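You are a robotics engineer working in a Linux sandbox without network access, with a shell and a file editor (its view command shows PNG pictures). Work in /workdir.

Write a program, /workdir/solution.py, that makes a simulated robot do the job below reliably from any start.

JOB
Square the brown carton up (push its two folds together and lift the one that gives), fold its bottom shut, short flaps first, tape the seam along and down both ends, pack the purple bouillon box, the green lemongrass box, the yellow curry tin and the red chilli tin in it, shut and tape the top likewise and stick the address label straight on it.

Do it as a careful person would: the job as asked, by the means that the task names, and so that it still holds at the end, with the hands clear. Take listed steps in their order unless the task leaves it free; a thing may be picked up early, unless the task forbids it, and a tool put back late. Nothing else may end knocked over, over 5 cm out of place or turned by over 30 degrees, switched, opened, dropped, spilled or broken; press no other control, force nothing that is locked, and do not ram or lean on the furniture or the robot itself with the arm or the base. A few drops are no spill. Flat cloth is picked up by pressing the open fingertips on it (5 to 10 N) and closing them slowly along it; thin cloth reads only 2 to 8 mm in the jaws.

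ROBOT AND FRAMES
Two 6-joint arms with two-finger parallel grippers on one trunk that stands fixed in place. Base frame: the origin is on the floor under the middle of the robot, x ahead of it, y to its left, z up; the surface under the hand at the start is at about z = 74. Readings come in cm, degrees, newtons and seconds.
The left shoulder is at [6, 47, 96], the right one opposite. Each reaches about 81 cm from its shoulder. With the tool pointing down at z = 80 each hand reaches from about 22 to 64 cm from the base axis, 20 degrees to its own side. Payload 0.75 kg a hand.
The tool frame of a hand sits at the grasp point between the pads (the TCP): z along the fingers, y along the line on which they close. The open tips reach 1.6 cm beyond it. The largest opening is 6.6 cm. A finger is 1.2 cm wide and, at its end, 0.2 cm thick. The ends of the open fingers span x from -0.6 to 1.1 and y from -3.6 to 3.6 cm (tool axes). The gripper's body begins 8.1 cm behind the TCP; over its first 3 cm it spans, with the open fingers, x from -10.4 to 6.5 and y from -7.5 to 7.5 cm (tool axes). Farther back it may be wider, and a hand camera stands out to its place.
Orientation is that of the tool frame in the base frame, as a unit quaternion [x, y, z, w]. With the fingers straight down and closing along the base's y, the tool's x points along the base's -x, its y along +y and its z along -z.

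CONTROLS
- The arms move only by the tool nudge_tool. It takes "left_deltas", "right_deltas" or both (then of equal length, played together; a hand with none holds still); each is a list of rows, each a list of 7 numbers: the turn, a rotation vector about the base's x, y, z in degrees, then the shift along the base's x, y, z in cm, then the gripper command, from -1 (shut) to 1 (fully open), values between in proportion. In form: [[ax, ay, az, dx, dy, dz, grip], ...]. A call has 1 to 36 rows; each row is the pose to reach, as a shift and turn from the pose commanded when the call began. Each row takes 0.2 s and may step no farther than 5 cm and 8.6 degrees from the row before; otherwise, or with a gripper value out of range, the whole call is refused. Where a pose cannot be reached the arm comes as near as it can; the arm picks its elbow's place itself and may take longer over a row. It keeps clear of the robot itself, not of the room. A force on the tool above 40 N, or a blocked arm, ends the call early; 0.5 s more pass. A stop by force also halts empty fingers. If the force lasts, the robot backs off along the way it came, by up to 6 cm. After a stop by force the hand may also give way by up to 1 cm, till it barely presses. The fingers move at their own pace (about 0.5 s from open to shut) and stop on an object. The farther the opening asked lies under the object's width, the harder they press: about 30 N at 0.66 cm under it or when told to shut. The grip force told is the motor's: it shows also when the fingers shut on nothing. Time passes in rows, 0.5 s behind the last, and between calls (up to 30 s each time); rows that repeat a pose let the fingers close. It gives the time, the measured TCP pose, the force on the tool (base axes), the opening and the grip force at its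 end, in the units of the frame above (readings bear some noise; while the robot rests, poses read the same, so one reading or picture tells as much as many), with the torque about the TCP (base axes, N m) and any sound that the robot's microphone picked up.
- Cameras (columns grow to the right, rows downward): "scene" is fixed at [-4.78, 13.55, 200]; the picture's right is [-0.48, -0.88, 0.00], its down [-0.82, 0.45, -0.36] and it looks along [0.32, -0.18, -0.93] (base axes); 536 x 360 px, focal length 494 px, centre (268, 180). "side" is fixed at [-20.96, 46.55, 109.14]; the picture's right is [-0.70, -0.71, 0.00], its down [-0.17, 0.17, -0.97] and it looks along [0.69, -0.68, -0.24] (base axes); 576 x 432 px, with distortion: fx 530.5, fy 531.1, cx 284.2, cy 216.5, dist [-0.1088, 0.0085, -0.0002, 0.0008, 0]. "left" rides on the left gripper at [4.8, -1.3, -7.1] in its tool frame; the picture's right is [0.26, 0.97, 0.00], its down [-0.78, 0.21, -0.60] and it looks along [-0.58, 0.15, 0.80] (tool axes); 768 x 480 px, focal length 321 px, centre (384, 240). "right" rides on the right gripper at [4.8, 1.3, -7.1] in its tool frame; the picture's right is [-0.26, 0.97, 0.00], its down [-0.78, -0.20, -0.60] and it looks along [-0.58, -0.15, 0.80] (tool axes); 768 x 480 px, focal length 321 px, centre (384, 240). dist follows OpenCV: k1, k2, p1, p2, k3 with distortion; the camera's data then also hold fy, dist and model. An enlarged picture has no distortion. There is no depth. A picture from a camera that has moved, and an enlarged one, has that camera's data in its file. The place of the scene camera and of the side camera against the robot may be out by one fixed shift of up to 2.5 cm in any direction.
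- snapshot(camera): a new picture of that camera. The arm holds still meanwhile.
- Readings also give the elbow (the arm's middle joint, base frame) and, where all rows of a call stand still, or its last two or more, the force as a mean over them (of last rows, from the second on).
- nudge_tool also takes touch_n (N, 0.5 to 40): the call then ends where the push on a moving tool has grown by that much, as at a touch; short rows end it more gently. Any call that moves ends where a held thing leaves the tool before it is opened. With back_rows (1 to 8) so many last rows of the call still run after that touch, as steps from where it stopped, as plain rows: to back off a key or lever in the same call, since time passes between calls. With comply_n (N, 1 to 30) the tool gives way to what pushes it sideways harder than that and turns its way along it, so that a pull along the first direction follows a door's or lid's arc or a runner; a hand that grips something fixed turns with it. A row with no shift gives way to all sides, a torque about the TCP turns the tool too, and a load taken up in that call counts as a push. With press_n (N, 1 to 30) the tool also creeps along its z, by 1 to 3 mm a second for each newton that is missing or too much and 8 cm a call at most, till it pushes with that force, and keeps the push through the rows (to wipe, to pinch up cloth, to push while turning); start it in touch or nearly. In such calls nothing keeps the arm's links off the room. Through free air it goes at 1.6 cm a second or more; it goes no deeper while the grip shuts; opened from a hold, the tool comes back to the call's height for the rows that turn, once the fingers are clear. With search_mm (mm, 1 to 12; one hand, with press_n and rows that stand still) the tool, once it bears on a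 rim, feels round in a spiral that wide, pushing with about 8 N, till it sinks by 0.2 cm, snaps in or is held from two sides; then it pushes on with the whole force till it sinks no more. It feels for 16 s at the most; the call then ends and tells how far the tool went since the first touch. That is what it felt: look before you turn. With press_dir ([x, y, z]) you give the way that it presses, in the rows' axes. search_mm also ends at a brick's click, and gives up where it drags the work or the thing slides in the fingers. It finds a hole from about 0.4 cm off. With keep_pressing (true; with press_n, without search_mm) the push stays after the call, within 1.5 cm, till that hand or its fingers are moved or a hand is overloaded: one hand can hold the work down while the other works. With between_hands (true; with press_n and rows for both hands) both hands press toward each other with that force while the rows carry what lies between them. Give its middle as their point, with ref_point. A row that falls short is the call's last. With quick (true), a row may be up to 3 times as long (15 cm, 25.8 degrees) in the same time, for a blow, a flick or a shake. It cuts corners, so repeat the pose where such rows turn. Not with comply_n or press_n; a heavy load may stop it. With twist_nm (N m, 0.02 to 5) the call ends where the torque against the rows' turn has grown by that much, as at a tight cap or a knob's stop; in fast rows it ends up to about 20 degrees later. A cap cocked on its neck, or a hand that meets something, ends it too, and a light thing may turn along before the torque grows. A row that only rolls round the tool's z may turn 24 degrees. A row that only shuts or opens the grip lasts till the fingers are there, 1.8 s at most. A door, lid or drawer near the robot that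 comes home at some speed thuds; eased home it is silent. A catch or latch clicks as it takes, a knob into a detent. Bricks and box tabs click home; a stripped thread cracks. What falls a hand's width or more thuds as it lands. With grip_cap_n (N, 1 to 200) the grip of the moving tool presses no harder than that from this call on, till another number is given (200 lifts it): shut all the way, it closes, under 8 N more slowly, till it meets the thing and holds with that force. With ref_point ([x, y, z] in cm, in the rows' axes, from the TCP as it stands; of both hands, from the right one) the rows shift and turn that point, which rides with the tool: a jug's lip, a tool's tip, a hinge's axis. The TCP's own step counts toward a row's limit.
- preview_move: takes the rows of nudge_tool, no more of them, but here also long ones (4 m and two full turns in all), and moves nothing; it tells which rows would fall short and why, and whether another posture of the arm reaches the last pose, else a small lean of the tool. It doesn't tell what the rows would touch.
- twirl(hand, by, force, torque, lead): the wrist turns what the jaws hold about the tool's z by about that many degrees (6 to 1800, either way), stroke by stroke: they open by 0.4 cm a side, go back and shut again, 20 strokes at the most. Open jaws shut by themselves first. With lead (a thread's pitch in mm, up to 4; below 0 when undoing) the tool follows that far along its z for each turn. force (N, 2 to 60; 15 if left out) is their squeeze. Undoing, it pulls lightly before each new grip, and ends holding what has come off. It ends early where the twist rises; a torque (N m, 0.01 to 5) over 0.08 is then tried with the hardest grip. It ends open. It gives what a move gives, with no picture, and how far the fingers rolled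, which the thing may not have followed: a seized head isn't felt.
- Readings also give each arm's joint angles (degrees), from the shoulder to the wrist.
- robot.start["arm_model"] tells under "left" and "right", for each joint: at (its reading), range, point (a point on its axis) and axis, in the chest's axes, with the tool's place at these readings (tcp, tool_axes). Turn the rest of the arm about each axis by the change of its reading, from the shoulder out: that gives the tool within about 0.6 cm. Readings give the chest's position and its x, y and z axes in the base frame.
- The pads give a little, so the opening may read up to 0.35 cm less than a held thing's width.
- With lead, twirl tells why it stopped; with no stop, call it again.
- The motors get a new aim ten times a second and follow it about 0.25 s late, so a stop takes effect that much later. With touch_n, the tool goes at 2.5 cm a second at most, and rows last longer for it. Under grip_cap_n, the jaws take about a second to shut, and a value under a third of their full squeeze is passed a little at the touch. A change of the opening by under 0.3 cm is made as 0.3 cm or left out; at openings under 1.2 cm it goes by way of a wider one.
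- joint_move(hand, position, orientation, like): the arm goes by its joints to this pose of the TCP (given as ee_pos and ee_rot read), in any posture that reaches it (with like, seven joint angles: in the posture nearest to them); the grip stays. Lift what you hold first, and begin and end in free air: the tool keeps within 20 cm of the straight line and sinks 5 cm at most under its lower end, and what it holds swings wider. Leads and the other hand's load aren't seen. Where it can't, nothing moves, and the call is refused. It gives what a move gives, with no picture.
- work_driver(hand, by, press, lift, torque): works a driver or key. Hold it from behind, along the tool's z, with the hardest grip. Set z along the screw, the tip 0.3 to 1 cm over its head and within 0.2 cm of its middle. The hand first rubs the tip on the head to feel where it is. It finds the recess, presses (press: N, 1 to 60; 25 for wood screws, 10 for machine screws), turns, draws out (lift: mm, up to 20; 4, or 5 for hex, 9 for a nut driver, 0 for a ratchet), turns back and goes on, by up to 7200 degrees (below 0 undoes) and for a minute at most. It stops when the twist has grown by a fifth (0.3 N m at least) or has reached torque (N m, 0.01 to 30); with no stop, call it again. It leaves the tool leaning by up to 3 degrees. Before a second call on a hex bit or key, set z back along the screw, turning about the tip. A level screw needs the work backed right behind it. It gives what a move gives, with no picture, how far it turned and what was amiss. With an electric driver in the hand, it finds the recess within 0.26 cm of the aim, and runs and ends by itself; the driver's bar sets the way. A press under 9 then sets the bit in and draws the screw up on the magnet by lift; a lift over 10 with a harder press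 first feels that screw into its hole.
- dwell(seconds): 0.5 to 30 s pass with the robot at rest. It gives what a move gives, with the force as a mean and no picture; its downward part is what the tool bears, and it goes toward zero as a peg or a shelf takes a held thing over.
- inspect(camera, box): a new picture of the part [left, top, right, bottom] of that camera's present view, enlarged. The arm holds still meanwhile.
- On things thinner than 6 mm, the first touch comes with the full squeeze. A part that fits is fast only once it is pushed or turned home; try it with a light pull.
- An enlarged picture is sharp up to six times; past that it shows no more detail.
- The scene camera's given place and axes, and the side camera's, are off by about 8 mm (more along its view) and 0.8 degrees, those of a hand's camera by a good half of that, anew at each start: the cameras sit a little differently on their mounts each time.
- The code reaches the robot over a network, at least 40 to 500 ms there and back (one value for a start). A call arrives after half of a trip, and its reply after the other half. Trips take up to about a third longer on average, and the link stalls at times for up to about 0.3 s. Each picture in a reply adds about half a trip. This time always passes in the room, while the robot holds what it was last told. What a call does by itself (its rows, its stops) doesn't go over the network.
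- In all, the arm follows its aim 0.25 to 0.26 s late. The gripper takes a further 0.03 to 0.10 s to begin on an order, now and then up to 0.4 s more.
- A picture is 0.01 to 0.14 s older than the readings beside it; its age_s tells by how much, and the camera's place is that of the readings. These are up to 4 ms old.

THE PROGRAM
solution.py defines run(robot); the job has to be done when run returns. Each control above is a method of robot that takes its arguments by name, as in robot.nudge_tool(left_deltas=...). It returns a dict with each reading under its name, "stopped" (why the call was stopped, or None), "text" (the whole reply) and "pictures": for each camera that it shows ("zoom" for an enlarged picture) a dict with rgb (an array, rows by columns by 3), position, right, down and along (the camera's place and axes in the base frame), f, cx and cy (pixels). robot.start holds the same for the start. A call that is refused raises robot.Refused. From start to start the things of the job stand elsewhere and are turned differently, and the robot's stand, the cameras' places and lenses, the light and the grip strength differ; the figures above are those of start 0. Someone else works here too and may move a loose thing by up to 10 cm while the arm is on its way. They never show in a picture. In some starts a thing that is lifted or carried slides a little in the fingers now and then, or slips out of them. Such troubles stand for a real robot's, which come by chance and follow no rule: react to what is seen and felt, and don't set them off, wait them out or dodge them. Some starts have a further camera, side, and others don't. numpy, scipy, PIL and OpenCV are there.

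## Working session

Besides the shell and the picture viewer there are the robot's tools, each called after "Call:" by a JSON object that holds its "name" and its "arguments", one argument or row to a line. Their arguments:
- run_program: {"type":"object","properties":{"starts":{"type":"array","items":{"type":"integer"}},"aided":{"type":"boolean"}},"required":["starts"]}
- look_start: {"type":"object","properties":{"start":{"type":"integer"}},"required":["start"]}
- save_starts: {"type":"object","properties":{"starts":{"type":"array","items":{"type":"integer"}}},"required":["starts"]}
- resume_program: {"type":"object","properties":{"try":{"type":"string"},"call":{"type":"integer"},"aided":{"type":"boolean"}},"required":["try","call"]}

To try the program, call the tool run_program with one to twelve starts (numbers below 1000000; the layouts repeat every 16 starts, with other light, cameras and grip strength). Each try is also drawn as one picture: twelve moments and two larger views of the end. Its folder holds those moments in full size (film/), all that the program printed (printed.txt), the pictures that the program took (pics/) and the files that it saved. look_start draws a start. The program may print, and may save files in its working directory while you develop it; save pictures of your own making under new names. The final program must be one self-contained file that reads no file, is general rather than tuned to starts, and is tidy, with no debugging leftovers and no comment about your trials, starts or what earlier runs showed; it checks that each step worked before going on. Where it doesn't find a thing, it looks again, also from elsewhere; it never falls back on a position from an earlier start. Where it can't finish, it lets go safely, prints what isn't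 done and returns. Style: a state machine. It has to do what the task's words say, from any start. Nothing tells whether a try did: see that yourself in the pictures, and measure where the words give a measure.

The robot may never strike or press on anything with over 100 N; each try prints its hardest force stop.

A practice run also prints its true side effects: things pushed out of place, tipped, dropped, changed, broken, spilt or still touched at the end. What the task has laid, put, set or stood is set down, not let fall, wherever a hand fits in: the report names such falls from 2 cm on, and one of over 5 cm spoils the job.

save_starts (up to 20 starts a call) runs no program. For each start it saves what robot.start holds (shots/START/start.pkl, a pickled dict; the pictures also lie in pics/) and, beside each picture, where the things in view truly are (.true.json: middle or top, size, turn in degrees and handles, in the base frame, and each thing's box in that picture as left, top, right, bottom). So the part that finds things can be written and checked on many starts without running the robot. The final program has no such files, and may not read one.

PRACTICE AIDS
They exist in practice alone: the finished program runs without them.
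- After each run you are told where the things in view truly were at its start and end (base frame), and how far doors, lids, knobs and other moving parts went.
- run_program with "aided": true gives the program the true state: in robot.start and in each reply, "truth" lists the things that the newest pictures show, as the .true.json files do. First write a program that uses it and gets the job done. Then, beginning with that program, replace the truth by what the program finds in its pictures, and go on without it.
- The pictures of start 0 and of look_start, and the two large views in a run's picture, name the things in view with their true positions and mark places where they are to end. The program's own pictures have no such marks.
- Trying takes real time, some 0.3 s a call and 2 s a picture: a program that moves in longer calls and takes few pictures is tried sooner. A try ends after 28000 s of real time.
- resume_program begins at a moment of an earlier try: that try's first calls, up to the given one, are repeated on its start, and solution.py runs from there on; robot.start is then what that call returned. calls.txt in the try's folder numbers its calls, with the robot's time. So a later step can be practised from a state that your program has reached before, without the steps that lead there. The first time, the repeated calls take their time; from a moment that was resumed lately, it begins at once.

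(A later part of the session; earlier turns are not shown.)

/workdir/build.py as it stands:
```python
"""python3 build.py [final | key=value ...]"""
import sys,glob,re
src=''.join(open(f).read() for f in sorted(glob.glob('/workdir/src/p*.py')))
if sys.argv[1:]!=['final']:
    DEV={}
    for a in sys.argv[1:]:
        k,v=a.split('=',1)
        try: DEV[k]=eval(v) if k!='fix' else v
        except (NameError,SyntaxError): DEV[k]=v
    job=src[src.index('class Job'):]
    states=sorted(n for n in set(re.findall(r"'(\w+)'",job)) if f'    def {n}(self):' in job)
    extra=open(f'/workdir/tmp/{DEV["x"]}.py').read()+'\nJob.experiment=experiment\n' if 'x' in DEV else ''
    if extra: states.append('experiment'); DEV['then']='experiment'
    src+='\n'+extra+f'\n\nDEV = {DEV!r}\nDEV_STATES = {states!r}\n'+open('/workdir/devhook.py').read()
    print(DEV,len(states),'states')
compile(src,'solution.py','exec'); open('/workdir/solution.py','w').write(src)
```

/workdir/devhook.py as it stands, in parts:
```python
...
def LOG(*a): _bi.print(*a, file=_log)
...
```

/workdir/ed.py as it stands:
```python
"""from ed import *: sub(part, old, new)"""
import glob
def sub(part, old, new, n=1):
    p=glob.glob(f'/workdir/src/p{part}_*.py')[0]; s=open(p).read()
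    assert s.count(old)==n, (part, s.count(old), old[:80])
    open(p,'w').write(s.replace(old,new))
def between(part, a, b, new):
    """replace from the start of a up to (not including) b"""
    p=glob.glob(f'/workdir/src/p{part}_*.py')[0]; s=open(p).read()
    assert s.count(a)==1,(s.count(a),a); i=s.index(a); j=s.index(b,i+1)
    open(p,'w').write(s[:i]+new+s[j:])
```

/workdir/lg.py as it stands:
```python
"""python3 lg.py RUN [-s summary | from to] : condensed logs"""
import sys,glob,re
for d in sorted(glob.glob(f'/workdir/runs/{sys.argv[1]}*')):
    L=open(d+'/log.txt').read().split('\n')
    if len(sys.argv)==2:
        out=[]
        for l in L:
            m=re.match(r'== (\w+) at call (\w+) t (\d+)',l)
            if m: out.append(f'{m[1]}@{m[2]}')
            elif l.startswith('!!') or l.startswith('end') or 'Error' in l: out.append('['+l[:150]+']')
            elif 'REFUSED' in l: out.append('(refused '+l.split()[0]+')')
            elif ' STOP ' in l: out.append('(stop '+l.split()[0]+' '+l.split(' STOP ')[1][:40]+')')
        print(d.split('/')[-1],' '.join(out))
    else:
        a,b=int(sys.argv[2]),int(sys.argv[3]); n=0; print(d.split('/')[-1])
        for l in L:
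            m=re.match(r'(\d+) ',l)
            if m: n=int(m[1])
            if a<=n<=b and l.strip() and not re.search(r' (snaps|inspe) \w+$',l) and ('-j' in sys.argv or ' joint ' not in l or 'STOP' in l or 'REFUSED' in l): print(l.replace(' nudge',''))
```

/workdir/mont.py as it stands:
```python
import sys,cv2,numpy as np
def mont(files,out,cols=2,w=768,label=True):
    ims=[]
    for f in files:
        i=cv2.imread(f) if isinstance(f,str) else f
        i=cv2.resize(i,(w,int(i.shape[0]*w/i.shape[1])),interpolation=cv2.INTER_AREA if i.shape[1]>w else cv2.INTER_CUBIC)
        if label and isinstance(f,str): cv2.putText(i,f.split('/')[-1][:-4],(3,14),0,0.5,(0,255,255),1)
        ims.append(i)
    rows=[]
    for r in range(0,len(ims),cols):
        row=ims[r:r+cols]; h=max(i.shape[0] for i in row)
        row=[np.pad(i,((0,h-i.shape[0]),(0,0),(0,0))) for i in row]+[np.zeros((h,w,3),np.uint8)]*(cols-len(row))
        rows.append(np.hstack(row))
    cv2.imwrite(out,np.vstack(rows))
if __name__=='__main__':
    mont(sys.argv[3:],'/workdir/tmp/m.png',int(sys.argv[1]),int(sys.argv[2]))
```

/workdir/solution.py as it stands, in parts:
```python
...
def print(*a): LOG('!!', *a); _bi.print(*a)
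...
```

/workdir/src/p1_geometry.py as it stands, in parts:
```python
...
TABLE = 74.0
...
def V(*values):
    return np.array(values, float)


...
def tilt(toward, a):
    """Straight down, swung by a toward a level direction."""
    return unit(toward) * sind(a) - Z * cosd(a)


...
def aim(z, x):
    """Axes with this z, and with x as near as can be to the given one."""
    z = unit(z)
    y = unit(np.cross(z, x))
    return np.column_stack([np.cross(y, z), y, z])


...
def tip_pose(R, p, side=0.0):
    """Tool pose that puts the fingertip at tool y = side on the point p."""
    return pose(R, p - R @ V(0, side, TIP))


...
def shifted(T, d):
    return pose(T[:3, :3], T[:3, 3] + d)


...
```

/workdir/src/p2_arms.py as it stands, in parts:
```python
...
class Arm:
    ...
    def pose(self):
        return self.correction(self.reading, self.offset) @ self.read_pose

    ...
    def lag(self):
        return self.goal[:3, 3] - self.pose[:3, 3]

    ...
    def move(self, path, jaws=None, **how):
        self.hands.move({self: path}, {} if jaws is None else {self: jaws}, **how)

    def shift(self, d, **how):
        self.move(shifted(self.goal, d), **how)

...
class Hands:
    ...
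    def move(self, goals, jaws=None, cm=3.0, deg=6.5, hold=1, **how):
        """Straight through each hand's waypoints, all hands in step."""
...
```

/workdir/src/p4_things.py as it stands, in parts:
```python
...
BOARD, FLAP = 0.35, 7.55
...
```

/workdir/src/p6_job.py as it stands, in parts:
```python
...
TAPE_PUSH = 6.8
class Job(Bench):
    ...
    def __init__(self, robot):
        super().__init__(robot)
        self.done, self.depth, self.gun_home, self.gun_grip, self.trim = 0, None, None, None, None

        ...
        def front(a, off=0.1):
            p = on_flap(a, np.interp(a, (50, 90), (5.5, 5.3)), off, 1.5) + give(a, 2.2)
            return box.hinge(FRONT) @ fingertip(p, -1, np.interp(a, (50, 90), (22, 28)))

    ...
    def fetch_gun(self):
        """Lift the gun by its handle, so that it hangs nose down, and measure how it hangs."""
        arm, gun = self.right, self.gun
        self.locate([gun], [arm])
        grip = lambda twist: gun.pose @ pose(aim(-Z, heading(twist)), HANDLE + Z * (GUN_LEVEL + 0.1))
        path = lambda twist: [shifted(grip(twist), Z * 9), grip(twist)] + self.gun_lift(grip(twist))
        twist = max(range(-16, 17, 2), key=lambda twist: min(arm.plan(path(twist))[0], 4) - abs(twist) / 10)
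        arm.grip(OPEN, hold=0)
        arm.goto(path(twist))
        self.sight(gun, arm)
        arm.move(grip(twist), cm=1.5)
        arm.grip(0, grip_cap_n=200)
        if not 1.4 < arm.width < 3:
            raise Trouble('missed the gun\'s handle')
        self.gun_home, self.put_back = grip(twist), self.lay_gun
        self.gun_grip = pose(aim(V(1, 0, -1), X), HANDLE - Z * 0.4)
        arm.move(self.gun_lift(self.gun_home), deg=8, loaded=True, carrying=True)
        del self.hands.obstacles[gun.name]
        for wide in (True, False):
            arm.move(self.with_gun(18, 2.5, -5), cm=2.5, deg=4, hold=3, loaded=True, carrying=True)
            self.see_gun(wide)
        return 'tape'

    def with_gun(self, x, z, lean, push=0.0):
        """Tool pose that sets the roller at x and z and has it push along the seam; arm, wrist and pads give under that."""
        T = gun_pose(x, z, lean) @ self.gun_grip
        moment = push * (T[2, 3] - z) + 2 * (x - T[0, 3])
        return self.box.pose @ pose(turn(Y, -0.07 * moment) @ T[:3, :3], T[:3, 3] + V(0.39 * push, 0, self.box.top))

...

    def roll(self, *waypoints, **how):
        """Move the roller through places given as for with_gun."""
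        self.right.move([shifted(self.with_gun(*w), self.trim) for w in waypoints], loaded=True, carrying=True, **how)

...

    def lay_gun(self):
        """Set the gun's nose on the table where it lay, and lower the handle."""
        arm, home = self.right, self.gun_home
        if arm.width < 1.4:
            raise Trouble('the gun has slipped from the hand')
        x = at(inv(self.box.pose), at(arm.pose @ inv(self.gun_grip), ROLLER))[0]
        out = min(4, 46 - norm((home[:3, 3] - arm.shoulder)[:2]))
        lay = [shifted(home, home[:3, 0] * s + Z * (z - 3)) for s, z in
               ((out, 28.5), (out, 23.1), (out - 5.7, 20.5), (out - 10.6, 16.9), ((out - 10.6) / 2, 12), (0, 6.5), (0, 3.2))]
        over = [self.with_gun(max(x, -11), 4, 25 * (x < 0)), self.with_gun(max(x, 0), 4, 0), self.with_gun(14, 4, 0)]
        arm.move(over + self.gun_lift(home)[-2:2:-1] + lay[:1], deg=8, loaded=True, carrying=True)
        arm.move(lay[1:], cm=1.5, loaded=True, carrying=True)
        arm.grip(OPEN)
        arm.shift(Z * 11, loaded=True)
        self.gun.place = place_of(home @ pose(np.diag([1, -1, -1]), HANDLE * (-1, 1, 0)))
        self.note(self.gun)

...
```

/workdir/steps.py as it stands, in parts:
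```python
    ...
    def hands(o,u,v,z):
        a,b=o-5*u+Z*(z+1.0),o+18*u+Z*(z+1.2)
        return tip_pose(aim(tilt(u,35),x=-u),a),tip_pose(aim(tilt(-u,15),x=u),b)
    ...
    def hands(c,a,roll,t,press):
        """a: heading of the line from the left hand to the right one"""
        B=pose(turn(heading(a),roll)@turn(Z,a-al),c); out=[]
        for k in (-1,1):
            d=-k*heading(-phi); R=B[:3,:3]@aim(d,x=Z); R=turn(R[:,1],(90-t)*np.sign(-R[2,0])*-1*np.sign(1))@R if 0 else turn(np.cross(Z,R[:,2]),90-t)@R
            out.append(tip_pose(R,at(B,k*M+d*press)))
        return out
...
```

Call:
{"name": "resume_program", "arguments": {
  "try": "078_start17",
  "call": 232,
  "aided": true
}}

```text
start 17: the program crashed; ended at 301 s after 0 calls; force stops 0; side effects: kit carton back bottom is still touched; kit carton front bottom is still touched; picture: runs/083_start17/film.png
truly, at the start (base frame, cm): brown carton middle [32.6, -17.5, 74.2], turned -98.0 degrees; purple bouillon box middle [30.4, 2.6, 75.6], turned 13.0 degrees; brown carton inside top [28.1, -16.8, 81.8], turned -98.0 degrees; green lemongrass box middle [33.7, 12.2, 75.7], turned -3.0 degrees; yellow curry tin middle [43.0, 2.7, 75.9], turned -91.0 degrees; red chilli tin middle [45.0, 14.2, 75.8], turned 139.0 degrees; address label middle [57.8, 9.5, 81.5], turned -85.0 degrees; blue toothpick holder middle [26.2, 28.5, 76.9], turned -90.0 degrees; black pepper shaker middle [33.4, 31.5, 76.8], turned -90.0 degrees; brown carton left wall middle [33.0, -14.0, 74.8], turned to 2.0 degrees (shut 90.0, open 0.0); brown carton left bottom flap middle [24.6, -12.8, 74.8], turned to 0.0 degrees (shut 90.0, open 0.0); brown carton left top flap middle [41.4, -15.1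, 74.8], turned to 0.0 degrees (shut 90.0, open 0.0); brown carton front bottom flap middle [23.7, -16.2, 74.2], turned to 0.0 degrees (shut 90.0, open 0.0); brown carton front top flap middle [41.4, -18.7, 74.2], turned to 0.0 degrees (shut 90.0, open 0.0); brown carton back wall middle [30.5, -32.3, 75.1], turned to 178.0 degrees (shut 90.0, open 0.0); small sherry glass middle [26.2, 35.5, 76.8], turned -90.0 degrees
truly, at the end (base frame, cm): brown carton middle [35.6, -21.0, 86.6], turned -41.0 degrees; purple bouillon box middle [29.6, 3.5, 75.6], turned 15.0 degrees; brown carton inside top [40.7, -15.2, 91.1], turned -41.0 degrees; green lemongrass box middle [33.7, 12.2, 75.7], turned -3.0 degrees; yellow curry tin middle [44.4, 4.6, 75.9], turned -91.0 degrees; red chilli tin middle [45.0, 14.2, 75.8], turned 139.0 degrees; address label middle [57.8, 9.5, 81.5], turned -85.0 degrees; brown carton left bottom flap middle [35.2, -10.7, 91.3], turned to 90.0 degrees (shut 90.0, open 0.0); brown carton front bottom flap middle [38.1, -18.1, 91.7], turned to 90.3 degrees (shut 90.0, open 0.0); brown carton back bottom flap middle [43.7, -12.7, 91.7], turned to 90.3 degrees (shut 90.0, open 0.0); brown carton left wall middle [32.5, -8.1, 86.6], turned to 87.4 degrees (shut 90.0, open 0.0); brown carton back wall middle [46.2, -9.8, 86.6], turned to 92.6 degrees (shut 90.0, open 0.0); brown carton right bottom flap middle [46.6, -20.1, 91.1], turned to 93.7 degrees (shut 90.0, open 0.0); brown carton left top flap middle [32.4, -8.0, 78.2], turned to -1.2 degrees (shut 90.0, open 0.0); brown carton front top flap middle [35.8, -20.8, 77.8], turned to 3.0 degrees (shut 90.0, open 0.0); brown carton back top flap middle [46.2, -9.8, 77.8], turned to -0.0 degrees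 (shut 90.0, open 0.0)
truly, parts that move: brown carton left wall turns from 90 (shut) to 0 (open) degrees: 2 at the start, 2 to 135 on the way, 87.4 at the end; brown carton left bottom flap turns from 90 (shut) to 0 (open) degrees: 0 at the start, 0 to 154.8 on the way, 90 at the end; brown carton left top flap turns from 90 (shut) to 0 (open) degrees: 0 at the start, -2.7 to 0 on the way, -1.2 at the end; brown carton front bottom flap turns from 90 (shut) to 0 (open) degrees: 0 at the start, 0 to 90.3 on the way, 90.3 at the end; brown carton front top flap turns from 90 (shut) to 0 (open) degrees: 0 at the start, 0 to 7.4 on the way, 3 at the end; brown carton back wall turns from 90 (shut) to 0 (open) degrees: 178 at the start, 45 to 178 on the way, 92.6 at the end; brown carton back bottom flap turns from 90 (shut) to 0 (open) degrees: 0 at the start, -14.9 to 90.3 on the way, 90.3 at the end; brown carton back top flap turns from 90 (shut) to 0 (open) degrees: 0 at the start, -1.3 to 1.7 on the way, -0 at the end
Traceback (most recent call last):
  File "solution.py", line 2011, in <module>
    for _n in DEV_STATES: setattr(Job, _n, _state(_n, getattr(Job, _n)))
                                                      ~~~~~~~^^^^^^^^^
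AttributeError: type object 'Job' has no attribute 'lag'
```

```bash
cd /workdir && grep -n "def lag\|class Job\|^class " solution.py; ls -la src; cat build.py | sed -n 10,13p
```

```text
4:The job is a state machine (class Job). It first calibrates both arms and the scene
17:class Trouble(Exception):
189:class Arm:
229:    def lag(self):
382:class Hands:
525:class View:
623:class Fit:
708:class Eyes:
802:class Thing:
840:class Good(Thing):
875:class Box:
975:class Bench:
1188:class Job(Bench):
1929:class _Tap:
1988:class _P(_pk.Pickler):
1990:class _U(_pk.Unpickler):
1992:class _Stop(Exception): pass
total 108
drwxr-xr-x 2 agent agent  4096 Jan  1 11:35 .
drwxr-xr-x 9 agent agent  4096 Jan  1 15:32 ..
-rw-r--r-- 1 agent agent  4088 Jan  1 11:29 p1_geometry.py
-rw-r--r-- 1 agent agent 16232 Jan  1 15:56 p2_arms.py
-rw-r--r-- 1 agent agent 14530 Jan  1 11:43 p3_vision.py
-rw-r--r-- 1 agent agent 10064 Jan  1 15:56 p4_things.py
-rw-r--r-- 1 agent agent  9736 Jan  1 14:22 p5_bench.py
-rw-r--r-- 1 agent agent 38652 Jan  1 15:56 p6_job.py
    job=src[src.index('class Job'):]
    states=sorted(n for n in set(re.findall(r"'(\w+)'",job)) if f'    def {n}(self):' in job)
    extra=open(f'/workdir/tmp/{DEV["x"]}.py').read()+'\nJob.experiment=experiment\n' if 'x' in DEV else ''
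    if extra: states.append('experiment'); DEV['then']='experiment'
```

```bash
cd /workdir && sed -i "s/src.index('class Job')/src.index('class Job(Bench)')/" build.py && python3 build.py src=078_start17 call=232 state=fetch_gun stop=turn_over troubles=0 "probe=('tape',)" && python3 -c "
import runpy,os
os.chdir('/workdir/tmp'); runpy.run_path('/workdir/solution.py'); print('loads')"
cat >> build.py <<'EOF'
import runpy,os; os.chdir('/workdir/tmp'); runpy.run_path('/workdir/solution.py')
EOF
```

```text
{'src': '078_start17', 'call': 232, 'state': 'fetch_gun', 'stop': 'turn_over', 'troubles': 0, 'probe': ('tape',)} 18 states
loads
```

Call:
{"name": "resume_program", "arguments": {
  "try": "078_start17",
  "call": 232,
  "aided": true
}}

```text
start 17: the program ran to its end; ended at 424 s after 84 calls; force stops 0; side effects: none; picture: runs/084_start17/film.png
truly, at the start (base frame, cm): brown carton middle [32.6, -17.5, 74.2], turned -98.0 degrees; purple bouillon box middle [30.4, 2.6, 75.6], turned 13.0 degrees; brown carton inside top [28.1, -16.8, 81.8], turned -98.0 degrees; green lemongrass box middle [33.7, 12.2, 75.7], turned -3.0 degrees; yellow curry tin middle [43.0, 2.7, 75.9], turned -91.0 degrees; red chilli tin middle [45.0, 14.2, 75.8], turned 139.0 degrees; address label middle [57.8, 9.5, 81.5], turned -85.0 degrees; blue toothpick holder middle [26.2, 28.5, 76.9], turned -90.0 degrees; black pepper shaker middle [33.4, 31.5, 76.8], turned -90.0 degrees; brown carton left wall middle [33.0, -14.0, 74.8], turned to 2.0 degrees (shut 90.0, open 0.0); brown carton left bottom flap middle [24.6, -12.8, 74.8], turned to 0.0 degrees (shut 90.0, open 0.0); brown carton left top flap middle [41.4, -15.1, 74.8], turned to 0.0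 degrees (shut 90.0, open 0.0); brown carton front bottom flap middle [23.7, -16.2, 74.2], turned to 0.0 degrees (shut 90.0, open 0.0); brown carton front top flap middle [41.4, -18.7, 74.2], turned to 0.0 degrees (shut 90.0, open 0.0); brown carton back wall middle [30.5, -32.3, 75.1], turned to 178.0 degrees (shut 90.0, open 0.0); small sherry glass middle [26.2, 35.5, 76.8], turned -90.0 degrees
truly, at the end (base frame, cm): brown carton middle [38.5, -22.8, 86.6], turned -36.0 degrees; purple bouillon box middle [29.6, 3.5, 75.6], turned 15.0 degrees; brown carton inside top [43.0, -16.6, 91.1], turned -36.0 degrees; green lemongrass box middle [33.7, 12.2, 75.7], turned -3.0 degrees; yellow curry tin middle [44.4, 4.6, 75.9], turned -91.0 degrees; red chilli tin middle [45.0, 14.2, 75.8], turned 139.0 degrees; address label middle [57.8, 9.5, 81.5], turned -85.0 degrees; wooden leg middle [36.1, -68.2, 78.0], turned -90.0 degrees; wooden leg middle [36.1, -73.8, 78.0], turned -90.0 degrees; wooden leg middle [36.1, -79.4, 78.0], turned -90.0 degrees; thumb nut middle [29.1, -66.3, 74.6], turned -90.0 degrees; thumb nut middle [29.1, -71.9, 74.6], turned -90.0 degrees; wooden leg middle [36.1, -85.0, 78.0], turned -90.0 degrees; thumb nut middle [29.1, -77.5, 74.6], turned -90.0 degrees; green dip pot middle [26.2, 52.2, 75.8], turned -90.0 degrees; steel drip dish middle [49.6, -68.5, 75.0], turned -90.0 degrees
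truly, parts that move: brown carton left wall turns from 90 (shut) to 0 (open) degrees: 2 at the start, 2 to 87.5 on the way, 87.5 at the end; brown carton left bottom flap turns from 90 (shut) to 0 (open) degrees: 0 at the start, 0 to 90.9 on the way, 90.7 at the end; brown carton left top flap turns from 90 (shut) to 0 (open) degrees: 0 at the start, -1.2 to 0 on the way, -1.2 at the end; brown carton front bottom flap turns from 90 (shut) to 0 (open) degrees: 0 at the start, 0 to 90.3 on the way, 90.3 at the end; brown carton front top flap turns from 90 (shut) to 0 (open) degrees: 0 at the start, 0 to 3 on the way, 0.1 at the end; brown carton back wall turns from 90 (shut) to 0 (open) degrees: 178 at the start, 92.5 to 178 on the way, 92.5 at the end; brown carton back bottom flap turns from 90 (shut) to 0 (open) degrees: 90.3 at the start, 90.3 to 90.4 on the way, 90.4 at the end; brown carton right bottom flap turns from 90 (shut) to 0 (open) degrees: 93.7 at the start, 93.7 to 93.7 on the way, 93.7 at the end
check_tape the tape does not cover the seam and both ends
```

```bash
cd /workdir && python3 lg.py 084_start17 0 999 | cut -c1-200 | sed 's/truth front.*mid/mid/' | head -100
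```

```text
084_start17
resumed /workdir/runs/078_start17/job_300.4_fetch_gun.pkl [0.1 0.  0.1]
== fetch_gun at call 232 t 0 cpu 0
    fit 234_001 red share 0.89 n 119 x[47.1 -54.6 -6.1] sd 0.05 | tin [45.0, 14.2, 75.8] 139.0 t0
235 303s fetch_gun:1587 R1 tip[32.4 -69.2 104.3] lag[0.1 -0.1 0.2] a0 F[-0 -0 -1] w6.60
    fit 237_002 red share 0.99 n 77 x[47.2 -54.4 -5.9] sd 0.15 | tin [45.0, 14.2, 75.8] 139.0 t0 | gun [47.6, -54.4, 76.9] -6.0 t0
238 308s fetch_gun:1590 R7 tip[38.2 -55.2 75.3] lag[-0.1 -0.1 0.1] a0 F[1 -1 4] w6.60
239 309s fetch_gun:1591 R2 tip[37.9 -55.1 75.2] lag[0.1 -0.2 0.2] a1 F[3 -0 2] w2.25
240 317s fetch_gun:1596 R36 tip[46.2 -49.1 114.8] lag[0 0.1 0.3] a1 F[-8 0 -9] w2.16
241 322s fetch_gun:1596 R22 tip[54.9 -31.2 114.2] lag[0 -0 1.3] a2 F[5 -2 -1] w2.19
242 325s fetch_gun:1599 R10 tip[59.1 -29.7 115.4] lag[-0 0.2 0.8] a1 F[-12 -1 -11] w2.16
    fit 244_003 tape share 0.61 n 126 x[0.8 -0.6 0.4 -0.3 -4.2 1.1] sd 0.17 roll [59.7 -31.6 102.7] roller [54.6 -26.4 93.1] | gun [59.3, -30.8, 106.6] 110.0 t94
245 327s fetch_gun:1599 R5 tip[59 -29.2 116.2] lag[-0.1 0.1 0.7] a1 F[-13 -2 -12] w2.16
    fit 247_004 tape share 0.69 n 142 x[0.1 -0.2 -0.1 -2. -0.7 -1.3] sd 0.15 roll [59.3 -31.8 103.6] roller [53.7 -27.4 94. ] | gun [58.9, -30.9, 107.6] 147.0 t89
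== tape at call 245 t 327 cpu 1
248 328s tape:1643 L3 tip[36.9 -12.9 92.3] lag[-0.4 0.8 -4.7] a5 F[-2 5 25] w4.49
      mid[ 40.9 -15.4  86.6] lbf gun[23.9  0.3 15.5]
250 331s tape:1644 R8 tip[59.2 -29.4 107.5] lag[-0 0.2 1.4] a2 F[3 1 -2] w2.16 M[-2 -8 -3]
      mid[ 40.9 -15.4  86.6] lbf gun[22.8  0.1  6.9]
252 332s roll:1622<tape:1646 R3 tip[58 -28.3 108.6] lag[-0 0.1 1.3] a2 F[15 2 -1] w2.16 M[4 10 9]
      mid[ 40.9 -15.4  86.6] lbf gun[21.2  0.1  8. ]
254 334s roll:1622<tape:1646 R6 tip[56.6 -28.6 108.7] lag[-1.4 2.8 1.2] a5 F[19 -3 -2] w2.37 M[8 -188 -25] | heard: rip
      mid[ 41.  -15.3  86.6] lbf gun[20.6 -0.7  7.9]
    felt 8.682101030591452 push 6.8 lag [-2.9  1.2  1.2] trim [0.  0.  1.4]
256 336s roll:1622<tape:1647 R8 tip[56.9 -27.8 112.8] lag[-1.2 2.7 0.9] a5 F[-8 -6 -11] w2.37 M[18 -140 2] | heard: rip
      mid[ 41.  -15.3  86.6] lbf gun[20.6  0.  12. ]
258 343s roll:1622<tape:1648 R30 tip[44.9 -16.4 116 ] lag[0 0.4 -0.3] a0 F[6 4 6] w2.16 M[-23 23 6] | heard: rip, snap, rip, rip
      mid[ 40.9 -15.3  86.6] lbf gun[ 5.6  1.1 15.2]
260 345s tape:1651 L7 tip[36.4 -11.9 95.2] lag[0.1 -0.1 0.3] a0 F[0 -2 -4] w4.49
      mid[ 40.9 -15.3  86.6] lbf gun[ 5.6  1.1 15.2]
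262 349s tape:1652 L17 tip[40.9 -8.8 93.9] lag[0.2 0.1 0.2] a0 F[-8 9 0] w0.00
      mid[ 40.9 -15.3  86.6] bbf gun[ 5.6  1.1 15.2]
264 352s tape:1653 L8 tip[42 -9 92.5] lag[-0.2 0.9 -4.4] a5 F[6 -5 26] w0.00
      mid[ 40.9 -15.3  86.6] bbf gun[ 5.5  1.1 15.2]
266 355s roll:1622<tape:1654 R15 tip[36.1 -10.1 116 ] lag[0.1 0.2 -0.3] a1 F[3 4 2] w2.16 M[9 23 3] | heard: rip, rip, rip
      mid[ 40.9 -15.3  86.6] bbf gun[-5.1  0.3 15.2]
268 360s roll:1622<tape:1655 R17 tip[21.2 2.6 108.8] lag[0.1 0.1 0.4] a1 F[2 -9 -3] w2.16 M[-1 4 26] | heard: rip
      mid[ 41.  -15.2  86.6] bbf gun[-18.1   0.2  13.2]
270 362s roll:1622<tape:1656 R7 tip[18.8 4.6 108.1] lag[0.2 0 0.7] a1 F[2 -11 -7] w2.16 M[16 40 24]
      mid[ 41.  -15.2  86.6] bbf gun[-21.3   0.2  12.2]
272 363s roll:1622<tape:1657 R2 tip[18.7 4.8 108 ] lag[0 0.1 0.7] a1 F[2 -11 -5] w2.16 M[17 47 19]
      mid[ 41.  -15.2  86.6] bbf gun[-21.6   0.1  12.2]
274 365s roll:1622<tape:1657 R6 tip[19.1 3.3 108.3] lag[2.4 -0.8 0.6] a5 F[-5 12 -2] w2.37 M[4 149 22] | heard: rip
      mid[ 41.  -15.2  86.6] bbf gun[-20.5  -0.7  12. ]
    felt 5.847927315434573 push 6.8 lag [2.4 1.  0.6] trim [0.  0.  1.4]
276 366s roll:1622<tape:1657 R2 tip[19.3 3.6 108.4] lag[3 -0.7 0.6] a6 F[-6 -4 -2] w2.42 M[-29 132 -37]
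      mid[ 41.1 -15.1  86.6] bbf gun[-20.5  -0.5  12. ]
    felt 4.878938462659012 push 7.752072684565427 lag [2.8 1.4 0.6] trim [0.  0.7 1.4]
278 367s roll:1622<tape:1657 R2 tip[19.5 3.9 108.3] lag[3.6 -1 0.7] a6 F[-7 3 1] w2.46 M[-26 153 -30]
      mid[ 41.2 -15.   86.6] bbf gun[-20.5  -0.3  12. ]
    felt 6.112686691668704 push 9.252072684565427 lag [3.4 1.5 0.7] trim [-0.   1.2  1.4]
280 368s roll:1622<tape:1657 R2 tip[19.5 4 108.2] lag[3.9 -1.2 0.8] a7 F[-9 6 1] w2.46 M[-24 160 -21]
      mid[ 41.4 -14.9  86.6] bbf gun[-20.6  -0.1  12. ]
    felt 6.565352378309445 push 9.939385992896723 lag [3.8 1.6 0.8] trim [0.  1.4 1.4]
282 370s roll:1622<tape:1658 R8 tip[19.8 4.4 105.6] lag[3.8 -1.3 -0.7] a5 F[-9 10 8] w2.39 M[-3 22 -26]
      mid[ 43.  -15.8  86.6] bbf gun[-20.2   0.2  10.4]
284 372s roll:1622<tape:1660 R7 tip[22.1 2.5 108 ] lag[3.8 -1.5 -0.7] a5 F[-10 14 6] w2.32 M[-13 32 -27]
      mid[ 43.6 -16.2  86.6] bbf gun[-17.8   0.3  11.8]
286 374s roll:1622<tape:1660 R6 tip[24.1 0.8 110.3] lag[3.9 -1.5 -1.3] a6 F[-10 13 11] w2.32 M[-2 48 -27]
      mid[ 43.6 -16.2  86.6] bbf gun[-15.8   0.3  13. ]
288 376s roll:1622<tape:1660 R6 tip[26.8 -1.1 112.4] lag[3.5 -1.5 -2.1] a7 F[-8 12 14] w2.35 M[4 52 -20]
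      mid[ 44.  -15.8  86.5] lbf gun[-13.6   0.7  14. ]
290 380s roll:1622<tape:1663 R13 tip[20.7 5.2 113.7] lag[0.2 -0.1 0.9] a2 F[2 -12 -10] w2.19 M[8 50 20]
      mid[ 44.1 -15.6  86.5] lbf gun[-21.2   1.7  16.5]
292 382s tape:1664 L8 tip[41.7 1.7 96.9] lag[0.1 -0.3 0.1] a1 F[9 -7 -2] w0.00
      mid[ 43.3 -16.8  86.6] lbf gun[-21.2   1.7  16.5]
== return_gun at call 292 t 382 cpu 1
295 392s lay_gun:1677<return_gun:1687 R36 tip[46.4 -49 114.8] lag[-0.1 0.1 0.3] a1 F[9 -0 1] w2.16 | heard: snap
296 398s lay_gun:1677<return_gun:1687 R26 tip[41.8 -55.5 100.5] lag[0.2 0 0.4] a1 F[9 -3 -3] w2.16
297 404s lay_gun:1678<return_gun:1687 R27 tip[38 -55.3 75.7] lag[0.1 -0 -0.1] a0 F[0 0 2] w2.16
298 405s lay_gun:1679<return_gun:1687 R2 tip[37.9 -55.2 75.6] lag[0.2 -0 0 ] a0 F[1 -0 3] w6.60
299 407s lay_gun:1680<return_gun:1687 R5 tip[38.1 -55.3 86.7] lag[-0 0 -0.1] a0 F[-0 -0 -5] w6.60
    fit 302_005 red share 0.91 n 122 x[47.5 -54. -1.9] sd 0.05 | tin [45.0, 14.2, 75.8] 139.0 t0
== check_tape at call 300 t 410 cpu 1
    fit 303_006 card share 0.92 n 257 x[42.8 -17.2 -36.1 87.2 94.9 84.7 91.2 90.3 4.6 -2.3 -0.7 -0.3] sd 0.04
      truth front[38.5 -22.8 86.6] yaw -36.0 tilt 90 
    coverage 0.9069767441860465
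305 412s check_tape:1697 L1 tip[32.8 69 104.8] lag[0.1 0.1 0 ] a0 F[0 1 -3] w6.60 R1 tip[32.3 -69.4 104.4] lag[0.1 -0 -0 ] a0 F[4 -3 1] w6.60 M[-6 -18 -1]
    coverage 0.5
    coverage 1.0
    check_tape:1704
      truth front[ 38.5 -22.8  86.6] yaw -36.0 tilt 90 
!! check_tape the tape does not cover the seam and both ends
stopped
end t 424 cpu 2
```

```bash
cd /workdir && ls runs/084_start17 | tr '\n' ' ' | cut -c1-900; python3 mont.py 3 520 runs/084_start17/f*_cov.jpg runs/084_start17/f274_probe.jpg runs/084_start17/f282_probe.jpg runs/084_start17/f288_probe.jpg
```

```text
box_303.pkl calls.txt f234_001_0.jpg f237_002_0.jpg f244_003_0.jpg f244_003_1.jpg f247_004_0.jpg f247_004_1.jpg f248_probe.jpg f250_probe.jpg f252_probe.jpg f254_probe.jpg f256_probe.jpg f258_probe.jpg f260_probe.jpg f262_probe.jpg f264_probe.jpg f266_probe.jpg f268_probe.jpg f270_probe.jpg f272_probe.jpg f274_probe.jpg f276_probe.jpg f278_probe.jpg f280_probe.jpg f282_probe.jpg f284_probe.jpg f286_probe.jpg f288_probe.jpg f290_probe.jpg f292_probe.jpg f302_005_0.jpg f303_006_0.jpg f304_cov.jpg f308_cov.jpg f312_cov.jpg f314_trouble_scene.jpg f315_trouble_left.jpg f316_trouble_right.jpg film film.png job_300.4_fetch_gun.pkl job_326.8_tape.pkl job_382.0_return_gun.pkl job_409.9_check_tape.pkl log.txt pics printed.txt solution.py 
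```

View /workdir/tmp/m.png

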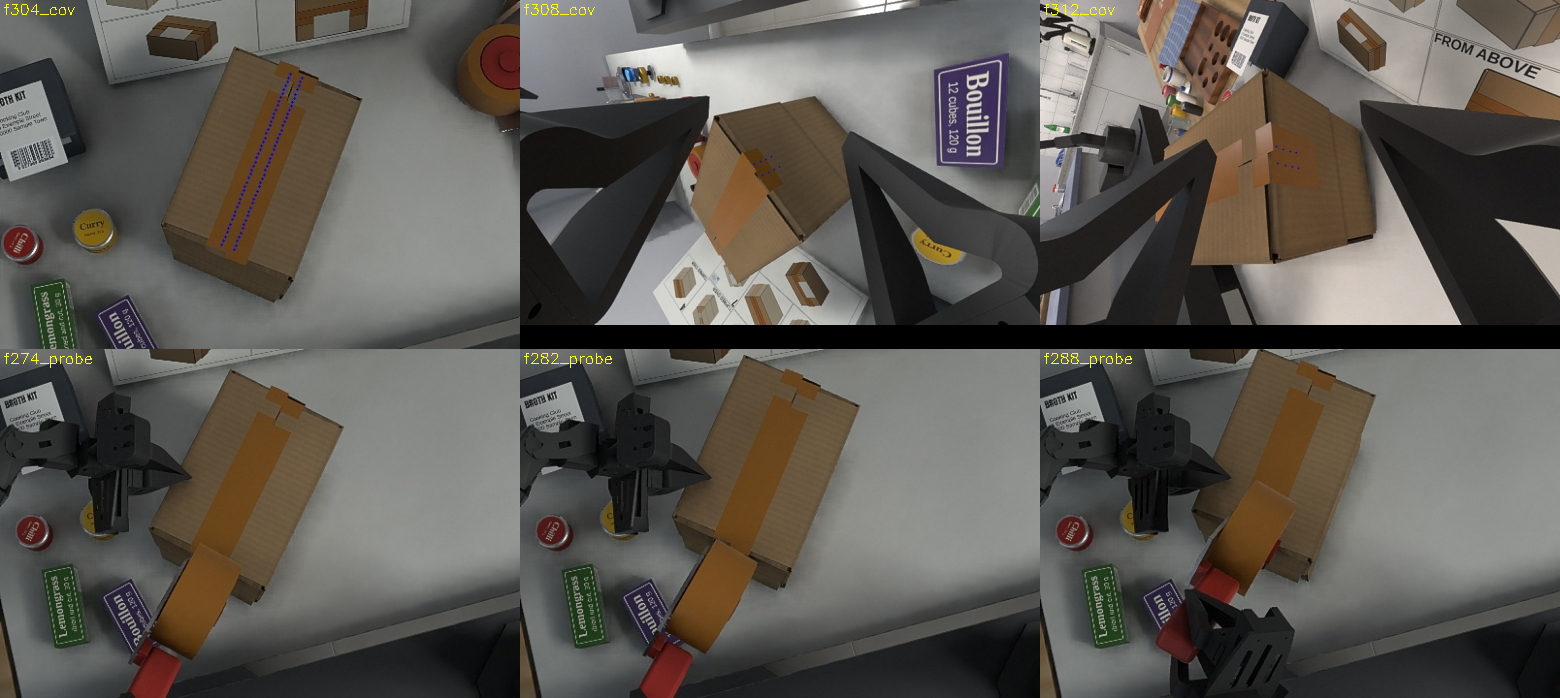

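```bash
cd /workdir && python3 mont.py 2 640 runs/084_start17/f234_001_0.jpg runs/084_start17/f247_004_0.jpg
```

```text
(no output)
```

View /workdir/tmp/m.png

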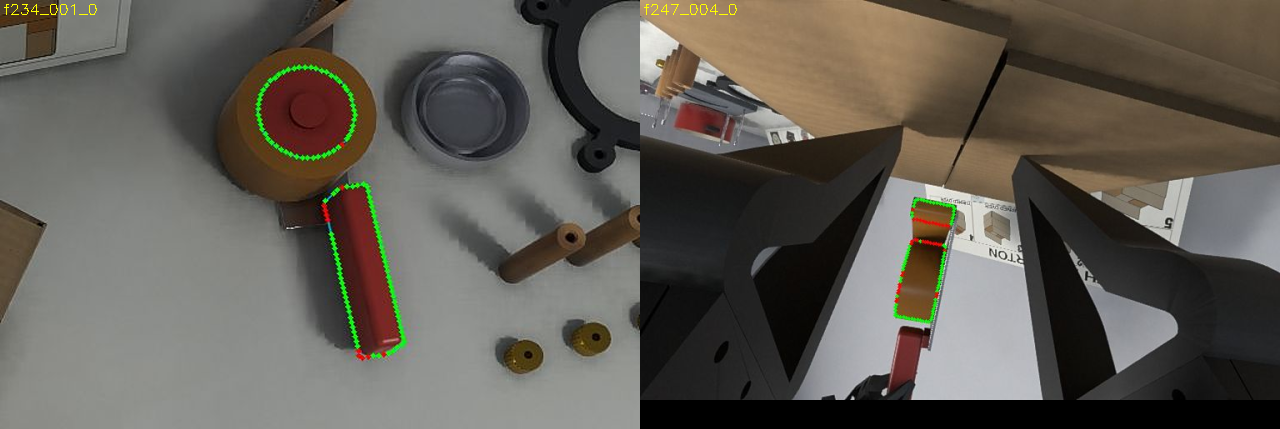

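```bash
cd /workdir && python3 - <<'EOF'
from ed import *
sub(6,"T[:3, 3] + V(0.39 * push, 0, self.box.top))","T[:3, 3] + V(0.39 * push, 0.11 * abs(push), self.box.top))")
between(6,"    def roll(self","    def lay_gun",'''    def roll(self, *waypoints, borne=False, cm=0.6, deg=3):
        """Move the roller through places given as for with_gun; unless the carton bears it, note the arm's sag."""
        self.right.move([shifted(self.with_gun(*w), Z * self.sag) for w in waypoints], cm=cm, deg=deg, loaded=True, carrying=True)
        if not borne:
            self.sag = self.right.lag[2]

    def bear(self, x, z, lean):
        """Press the roller on an end wall until the wrist feels enough to make the tape stick; gives the push."""
        arm, way, axis = self.right, -np.sign(x), self.box.pose[:3, 1]
        self.roll((x - way, z, lean), cm=1)
        free, push = arm.moment @ axis, TAPE_PUSH
        for _ in range(3):
            self.roll((x, z, lean, way * push), cm=0.8)
            felt = way * (arm.moment @ axis - free) / (arm.pose[2, 3] - TABLE - self.box.top - z)
            LOG('    felt', felt, 'push', push, 'lag', self.box.pose[:3, :3].T @ arm.lag)
            if felt > TAPE_PUSH - 0.8:
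                break
            push += 1
        return way * push

    def tape(self):
        """Roll the tape up the right wall, along the seam and down the left wall, then tip the blade into it."""
        left, right = self.hands.arms
        top, end = self.box.pose @ pose(p=Z * self.box.top), 11 + BOARD + 1.2
        left.shift(-Z * 1.2, cm=1, loaded=True)
        self.roll((end + 2.5, -4, -14), cm=1.5)
        push = self.bear(end, -5.3, -14)
        self.roll((end, -2.5, -6, push))
        self.roll((end, -1.7, 6, push), (end, -1.3, 17, push))
        self.roll((end, 0.2, 19, push), (end - 2, -0.4, 14, push / 2), (7, -0.6, 6), (1, -0.6, 0), borne=True, deg=2.5)
        brace = lambda y, z, x=-4: top @ tip_pose(aim(tilt(V(0.45, -1, 0), 52), -Z), V(x, y, z))
        left.shift(Z * 8, cm=1.5, loaded=True)
        left.move([shifted(left.goal, top[:3, :3] @ V(-3, 6, 1)), brace(11, 4.5, -7), brace(5.8, 2)], 0)
        left.move(brace(6.8, -4), cm=1, loaded=True)
        self.roll((-9.5, -0.6, 0), borne=True, cm=0.8)
        self.roll(*[(-9.7 - lean / 104, -0.3, lean) for lean in (13, 26, 39, 52)], borne=True, cm=2, deg=4)
        self.roll((-end, -0.2, 52), (-end - 1, -1, 52))
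        push = self.bear(-end, -2, 52)
        self.roll((-end, -5, 52, push))
        for lean in (42, 34, 26):
            self.roll((-end, -5, lean, push), borne=True)
            if 'snap' in self.hands.heard:
                break
        self.roll((-14.5, -4.5, 35), (-15, 2.5, 42), cm=1.5, deg=6)
        left.move([brace(7.5, 3), brace(14, 5, -10)], loaded=True)
        return 'return_gun'

''')
sub(6,"self.done, self.depth, self.gun_home, self.gun_grip, self.trim = 0, None, None, None, None","self.done, self.depth, self.gun_home, self.gun_grip, self.sag = 0, None, None, None, None")
sub(6,"        return 'tape'\n","        self.sag = arm.lag[2]\n        return 'tape'\n")
EOF
python3 build.py src=084_start17 call=245 state=tape stop=turn_over troubles=0 "probe=('tape',)" "fix=job.sag=0.8"; sed -n 1,3p runs/084_start17/calls.txt; grep -n "^245\| 245 " runs/084_start17/calls.txt | cut -c1-100
```

```text
{'src': '084_start17', 'call': 245, 'state': 'tape', 'stop': 'turn_over', 'troubles': 0, 'probe': ('tape',), 'fix': 'job.sag=0.8'} 18 states
1 2.7 s joint_move
2 5.3 s joint_move
3 5.4 s snapshot
245:245 326.8 s nudge_tool
```

Call:
{"name": "resume_program", "arguments": {
  "try": "084_start17",
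  "call": 245,
  "aided": true
}}

```text
start 17: the program ran to its end; ended at 420 s after 63 calls; force stops 0; side effects: none; picture: runs/085_start17/film.png
truly, at the start (base frame, cm): brown carton middle [32.6, -17.5, 74.2], turned -98.0 degrees; purple bouillon box middle [30.4, 2.6, 75.6], turned 13.0 degrees; brown carton inside top [28.1, -16.8, 81.8], turned -98.0 degrees; green lemongrass box middle [33.7, 12.2, 75.7], turned -3.0 degrees; yellow curry tin middle [43.0, 2.7, 75.9], turned -91.0 degrees; red chilli tin middle [45.0, 14.2, 75.8], turned 139.0 degrees; address label middle [57.8, 9.5, 81.5], turned -85.0 degrees; blue toothpick holder middle [26.2, 28.5, 76.9], turned -90.0 degrees; black pepper shaker middle [33.4, 31.5, 76.8], turned -90.0 degrees; brown carton left wall middle [33.0, -14.0, 74.8], turned to 2.0 degrees (shut 90.0, open 0.0); brown carton left bottom flap middle [24.6, -12.8, 74.8], turned to 0.0 degrees (shut 90.0, open 0.0); brown carton left top flap middle [41.4, -15.1, 74.8], turned to 0.0 degrees (shut 90.0, open 0.0); brown carton front bottom flap middle [23.7, -16.2, 74.2], turned to 0.0 degrees (shut 90.0, open 0.0); brown carton front top flap middle [41.4, -18.7, 74.2], turned to 0.0 degrees (shut 90.0, open 0.0); brown carton back wall middle [30.5, -32.3, 75.1], turned to 178.0 degrees (shut 90.0, open 0.0); small sherry glass middle [26.2, 35.5, 76.8], turned -90.0 degrees
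truly, at the end (base frame, cm): brown carton middle [35.8, -20.8, 86.6], turned -41.0 degrees; purple bouillon box middle [29.6, 3.5, 75.6], turned 15.0 degrees; brown carton inside top [40.8, -15.0, 91.1], turned -41.0 degrees; green lemongrass box middle [33.7, 12.2, 75.7], turned -3.0 degrees; yellow curry tin middle [44.4, 4.6, 75.9], turned -91.0 degrees; red chilli tin middle [45.0, 14.2, 75.8], turned 139.0 degrees; address label middle [57.8, 9.5, 81.5], turned -85.0 degrees; wooden leg middle [36.1, -68.2, 78.0], turned -90.0 degrees; wooden leg middle [36.1, -73.8, 78.0], turned -90.0 degrees; wooden leg middle [36.1, -79.4, 78.0], turned -90.0 degrees; thumb nut middle [29.1, -66.3, 74.6], turned -90.0 degrees; thumb nut middle [29.1, -71.9, 74.6], turned -90.0 degrees; wooden leg middle [36.1, -85.0, 78.0], turned -90.0 degrees; thumb nut middle [29.1, -77.5, 74.6], turned -90.0 degrees; green dip pot middle [26.2, 52.2, 75.8], turned -90.0 degrees; steel drip dish middle [49.6, -68.5, 75.0], turned -90.0 degrees
truly, parts that move: brown carton left wall turns from 90 (shut) to 0 (open) degrees: 2 at the start, 2 to 87.5 on the way, 87.5 at the end; brown carton left bottom flap turns from 90 (shut) to 0 (open) degrees: 0 at the start, 0 to 90.9 on the way, 90.7 at the end; brown carton left top flap turns from 90 (shut) to 0 (open) degrees: 0 at the start, -1.2 to 0 on the way, -1.2 at the end; brown carton front bottom flap turns from 90 (shut) to 0 (open) degrees: 0 at the start, 0 to 90.3 on the way, 90.3 at the end; brown carton front top flap turns from 90 (shut) to 0 (open) degrees: 0 at the start, 0 to 3 on the way, 1.3 at the end; brown carton back wall turns from 90 (shut) to 0 (open) degrees: 178 at the start, 92.5 to 178 on the way, 92.5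 at the end; brown carton back bottom flap turns from 90 (shut) to 0 (open) degrees: 90.3 at the start, 90.3 to 90.4 on the way, 90.4 at the end; brown carton right bottom flap turns from 90 (shut) to 0 (open) degrees: 93.7 at the start, 93.7 to 93.7 on the way, 93.7 at the end
check_tape the tape does not cover the seam and both ends
```

```bash
cd /workdir && cat > tl.sh <<'EOF'
#!/bin/bash
# compact log of a run with probes
python3 lg.py $1 ${2:-0} ${3:-9999} | sed 's/truth front.*mid/mid/; s/roll:[0-9]*<//; s/] [a-z0-9 ]* gun\[/] gun[/' | awk '/^      mid/{printf " %s", $0; next}{printf "\n%s", $0}' | tr -s ' ' | cut -c1-${4:-215}; echo
EOF
chmod +x tl.sh; ./tl.sh 085_start17; python3 mont.py 3 520 runs/085_start17/f*_cov.jpg
```

```text
085_start17
resumed /workdir/runs/084_start17/job_326.8_tape.pkl [-0. 0. 0.]
== tape at call 245 t 0 cpu 0
246 328s tape:1645 L3 tip[36.9 -12.9 92.3] lag[-0.4 0.8 -4.7] a5 F[-2 2 25] w4.49 mid[ 40.9 -15.4 86.6] gun[23.9 0.3 15.5]
248 330s tape:1646 R6 tip[59.2 -29.5 108.7] lag[-0 0.3 1.6] a2 F[7 1 0] w2.16 M[-15 3 7] mid[ 40.9 -15.4 86.6] gun[22.7 -0. 8. ]
250 331s tape:1647 R3 tip[58 -28.4 108.4] lag[-0 0.2 1.3] a2 F[15 2 0] w2.16 M[-10 4 8] mid[ 40.9 -15.4 86.6] gun[21.2 0.1 7.8]
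252 333s tape:1647 R6 tip[56.9 -27.9 108.3] lag[-1.3 2.8 1.3] a5 F[16 -2 -3] w2.39 M[1 -167 -10] | heard: rip mid[ 41. -15.3 86.6] gun[20.6 -0.2 7.5]
 felt 7.517243716426803 push 6.8 lag [-2.8 1.3 1.3]
254 336s tape:1648 R10 tip[54.5 -25.7 111.8] lag[-1.3 2.5 1.3] a5 F[11 -2 -5] w2.42 M[-3 -121 21] mid[ 41. -15.3 86.6] gun[18.7 -0.2 11. ]
256 340s tape:1649 R18 tip[47.6 -19.3 113.6] lag[-1.3 1.9 0.8] a4 F[13 2 -1] w2.42 M[-6 -91 14] mid[ 41. -15.2 86.6] gun[12.6 0.1 14.2]
258 344s tape:1650 R14 tip[44.1 -16.9 116 ] lag[0.2 0.3 -1 ] a1 F[3 3 6] w2.16 M[25 3 -6] | heard: snap, rip mid[ 41. -15.3 86.6] gun[ 5.4 -0.3 15.2]
260 346s tape:1652 L7 tip[36.5 -12 95.3] lag[-0 -0 0.2] a0 F[2 -3 -5] w4.49 mid[ 41. -15.3 86.6] gun[ 5.4 -0.3 15.2]
262 350s tape:1653 L17 tip[41 -8.7 93.8] lag[0.1 -0 0.3] a1 F[-8 9 1] w0.00 mid[ 41. -15.3 86.6] gun[ 5.4 -0.3 15.2]
264 352s tape:1654 L8 tip[42 -8.8 92.5] lag[-0.2 0.8 -4.4] a4 F[2 -2 24] w0.00 mid[ 41. -15.3 86.6] gun[ 5.4 -0.3 15.2]
266 356s tape:1655 R15 tip[36.2 -10.3 115.9] lag[0.1 0.5 -0.9] a2 F[-1 -3 -1] w2.16 M[40 28 3] | heard: rip, rip mid[ 41. -15.3 86.6] gun[-5. -0.3 15.2]
268 360s tape:1656 R17 tip[21.3 2.6 108.3] lag[0 0.1 0.3] a2 F[1 -10 -2] w2.16 M[6 -23 24] mid[ 41. -15.2 86.6] gun[-18. -0.3 13. ]
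270 362s tape:1657 R8 tip[18.6 4.8 107.1] lag[0.1 0.1 0.8] a1 F[2 -11 -6] w2.16 M[12 44 22] mid[ 41. -15.2 86.6] gun[-21.7 -0.4 11.4]
272 364s tape:1658 R3 tip[18.6 4.7 106.1] lag[0.1 0.2 0.7] a1 F[1 -1 -2] w2.16 M[5 33 -16] mid[ 41. -15.2 86.6] gun[-21.6 -0.6 10.4]
274 366s tape:1658 R6 tip[19.6 3.8 105.9] lag[2.4 -0.7 1 ] a5 F[-7 14 -2] w2.42 M[-4 135 -4] mid[ 41.1 -15.2 86.6] gun[-20.5 -0.7 9.5]
 felt 6.23405915366742 push 6.8 lag [2.3 1. 1. ]
276 368s tape:1659 R6 tip[19.7 3.8 103.5] lag[2.4 -0.7 0.6] a5 F[-6 4 1] w2.42 M[-8 132 -22] mid[ 41.1 -15.2 86.6] gun[-20.5 -0.7 7. ]
278 370s tape:1661 R8 tip[22 2 105.7] lag[2.4 -0.9 0.7] a5 F[-6 14 -2] w2.42 M[30 115 1] mid[ 41.1 -15.2 86.6] gun[-18.4 -0.6 8. ]
280 372s tape:1661 R7 tip[24 0.4 107.4] lag[2.4 -1 0.6] a5 F[-6 14 -0] w2.42 M[6 119 -22] | heard: snap mid[ 41.1 -15.2 86.6] gun[-16.7 -0.5 8.9]
282 375s tape:1664 R10 tip[19.7 3.8 113 ] lag[0.2 0 0.8] a2 F[1 -12 -8] w2.42 M[10 56 15] mid[ 41. -15.2 86.6] gun[-22. -1. 14.7]
284 377s tape:1665 L8 tip[41.7 1.6 96.9] lag[0.1 -0.3 0.1] a1 F[2 -2 -3] w0.00 mid[ 41. -15.2 86.6] gun[-22. -1. 14.7]
== return_gun at call 284 t 377 cpu 1
287 387s lay_gun:1678<return_gun:1688 R36 tip[46.4 -49.1 114.8] lag[-0.1 0.1 0.3] a0 F[14 -0 4] w2.16
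288 393s lay_gun:1678<return_gun:1688 R26 tip[41.7 -55.6 100.4] lag[0.3 0.2 0.5] a1 F[9 -2 -2] w2.16
289 399s lay_gun:1679<return_gun:1688 R27 tip[37.9 -55.4 75.7] lag[0.1 0.1 -0.1] a0 F[1 -1 3] w2.19
290 400s lay_gun:1680<return_gun:1688 R2 tip[37.7 -55.3 75.7] lag[0.3 0 -0.1] a0 F[-4 0 2] w6.55
291 402s lay_gun:1681<return_gun:1688 R5 tip[38 -55.3 86.7] lag[0 0 -0.1] a0 F[0 0 -5] w6.55
 fit 294_001 red share 0.91 n 124 x[47.7 -54.1 -4.6] sd 0.05 | tin [45.0, 14.2, 75.8] 139.0 t0
== check_tape at call 292 t 405 cpu 1
 fit 295_002 card share 0.96 n 314 x[40.5 -15.7 -40.8 87.2 96.3 83.4 92.4 90.3 5.2 -2.3 -2.6 -0.3] sd 0.03
 truth front[35.8 -20.8 86.6] yaw -41.0 tilt 90 
 coverage 0.5930232558139535
297 407s check_tape:1698 L1 tip[32.9 68.9 104.8] lag[0.1 0.1 -0.1] a0 F[4 3 -1] w6.60 R1 tip[32.3 -69.4 104.4] lag[0 -0 -0.1] a0 F[5 -4 2] w6.55 M[7 2 1]
 coverage 0.0
 coverage 0.0
 check_tape:1705
 truth front[ 35.8 -20.8 86.6] yaw -41.0 tilt 90 
!! check_tape the tape does not cover the seam and both ends
stopped
end t 419 cpu 1
```

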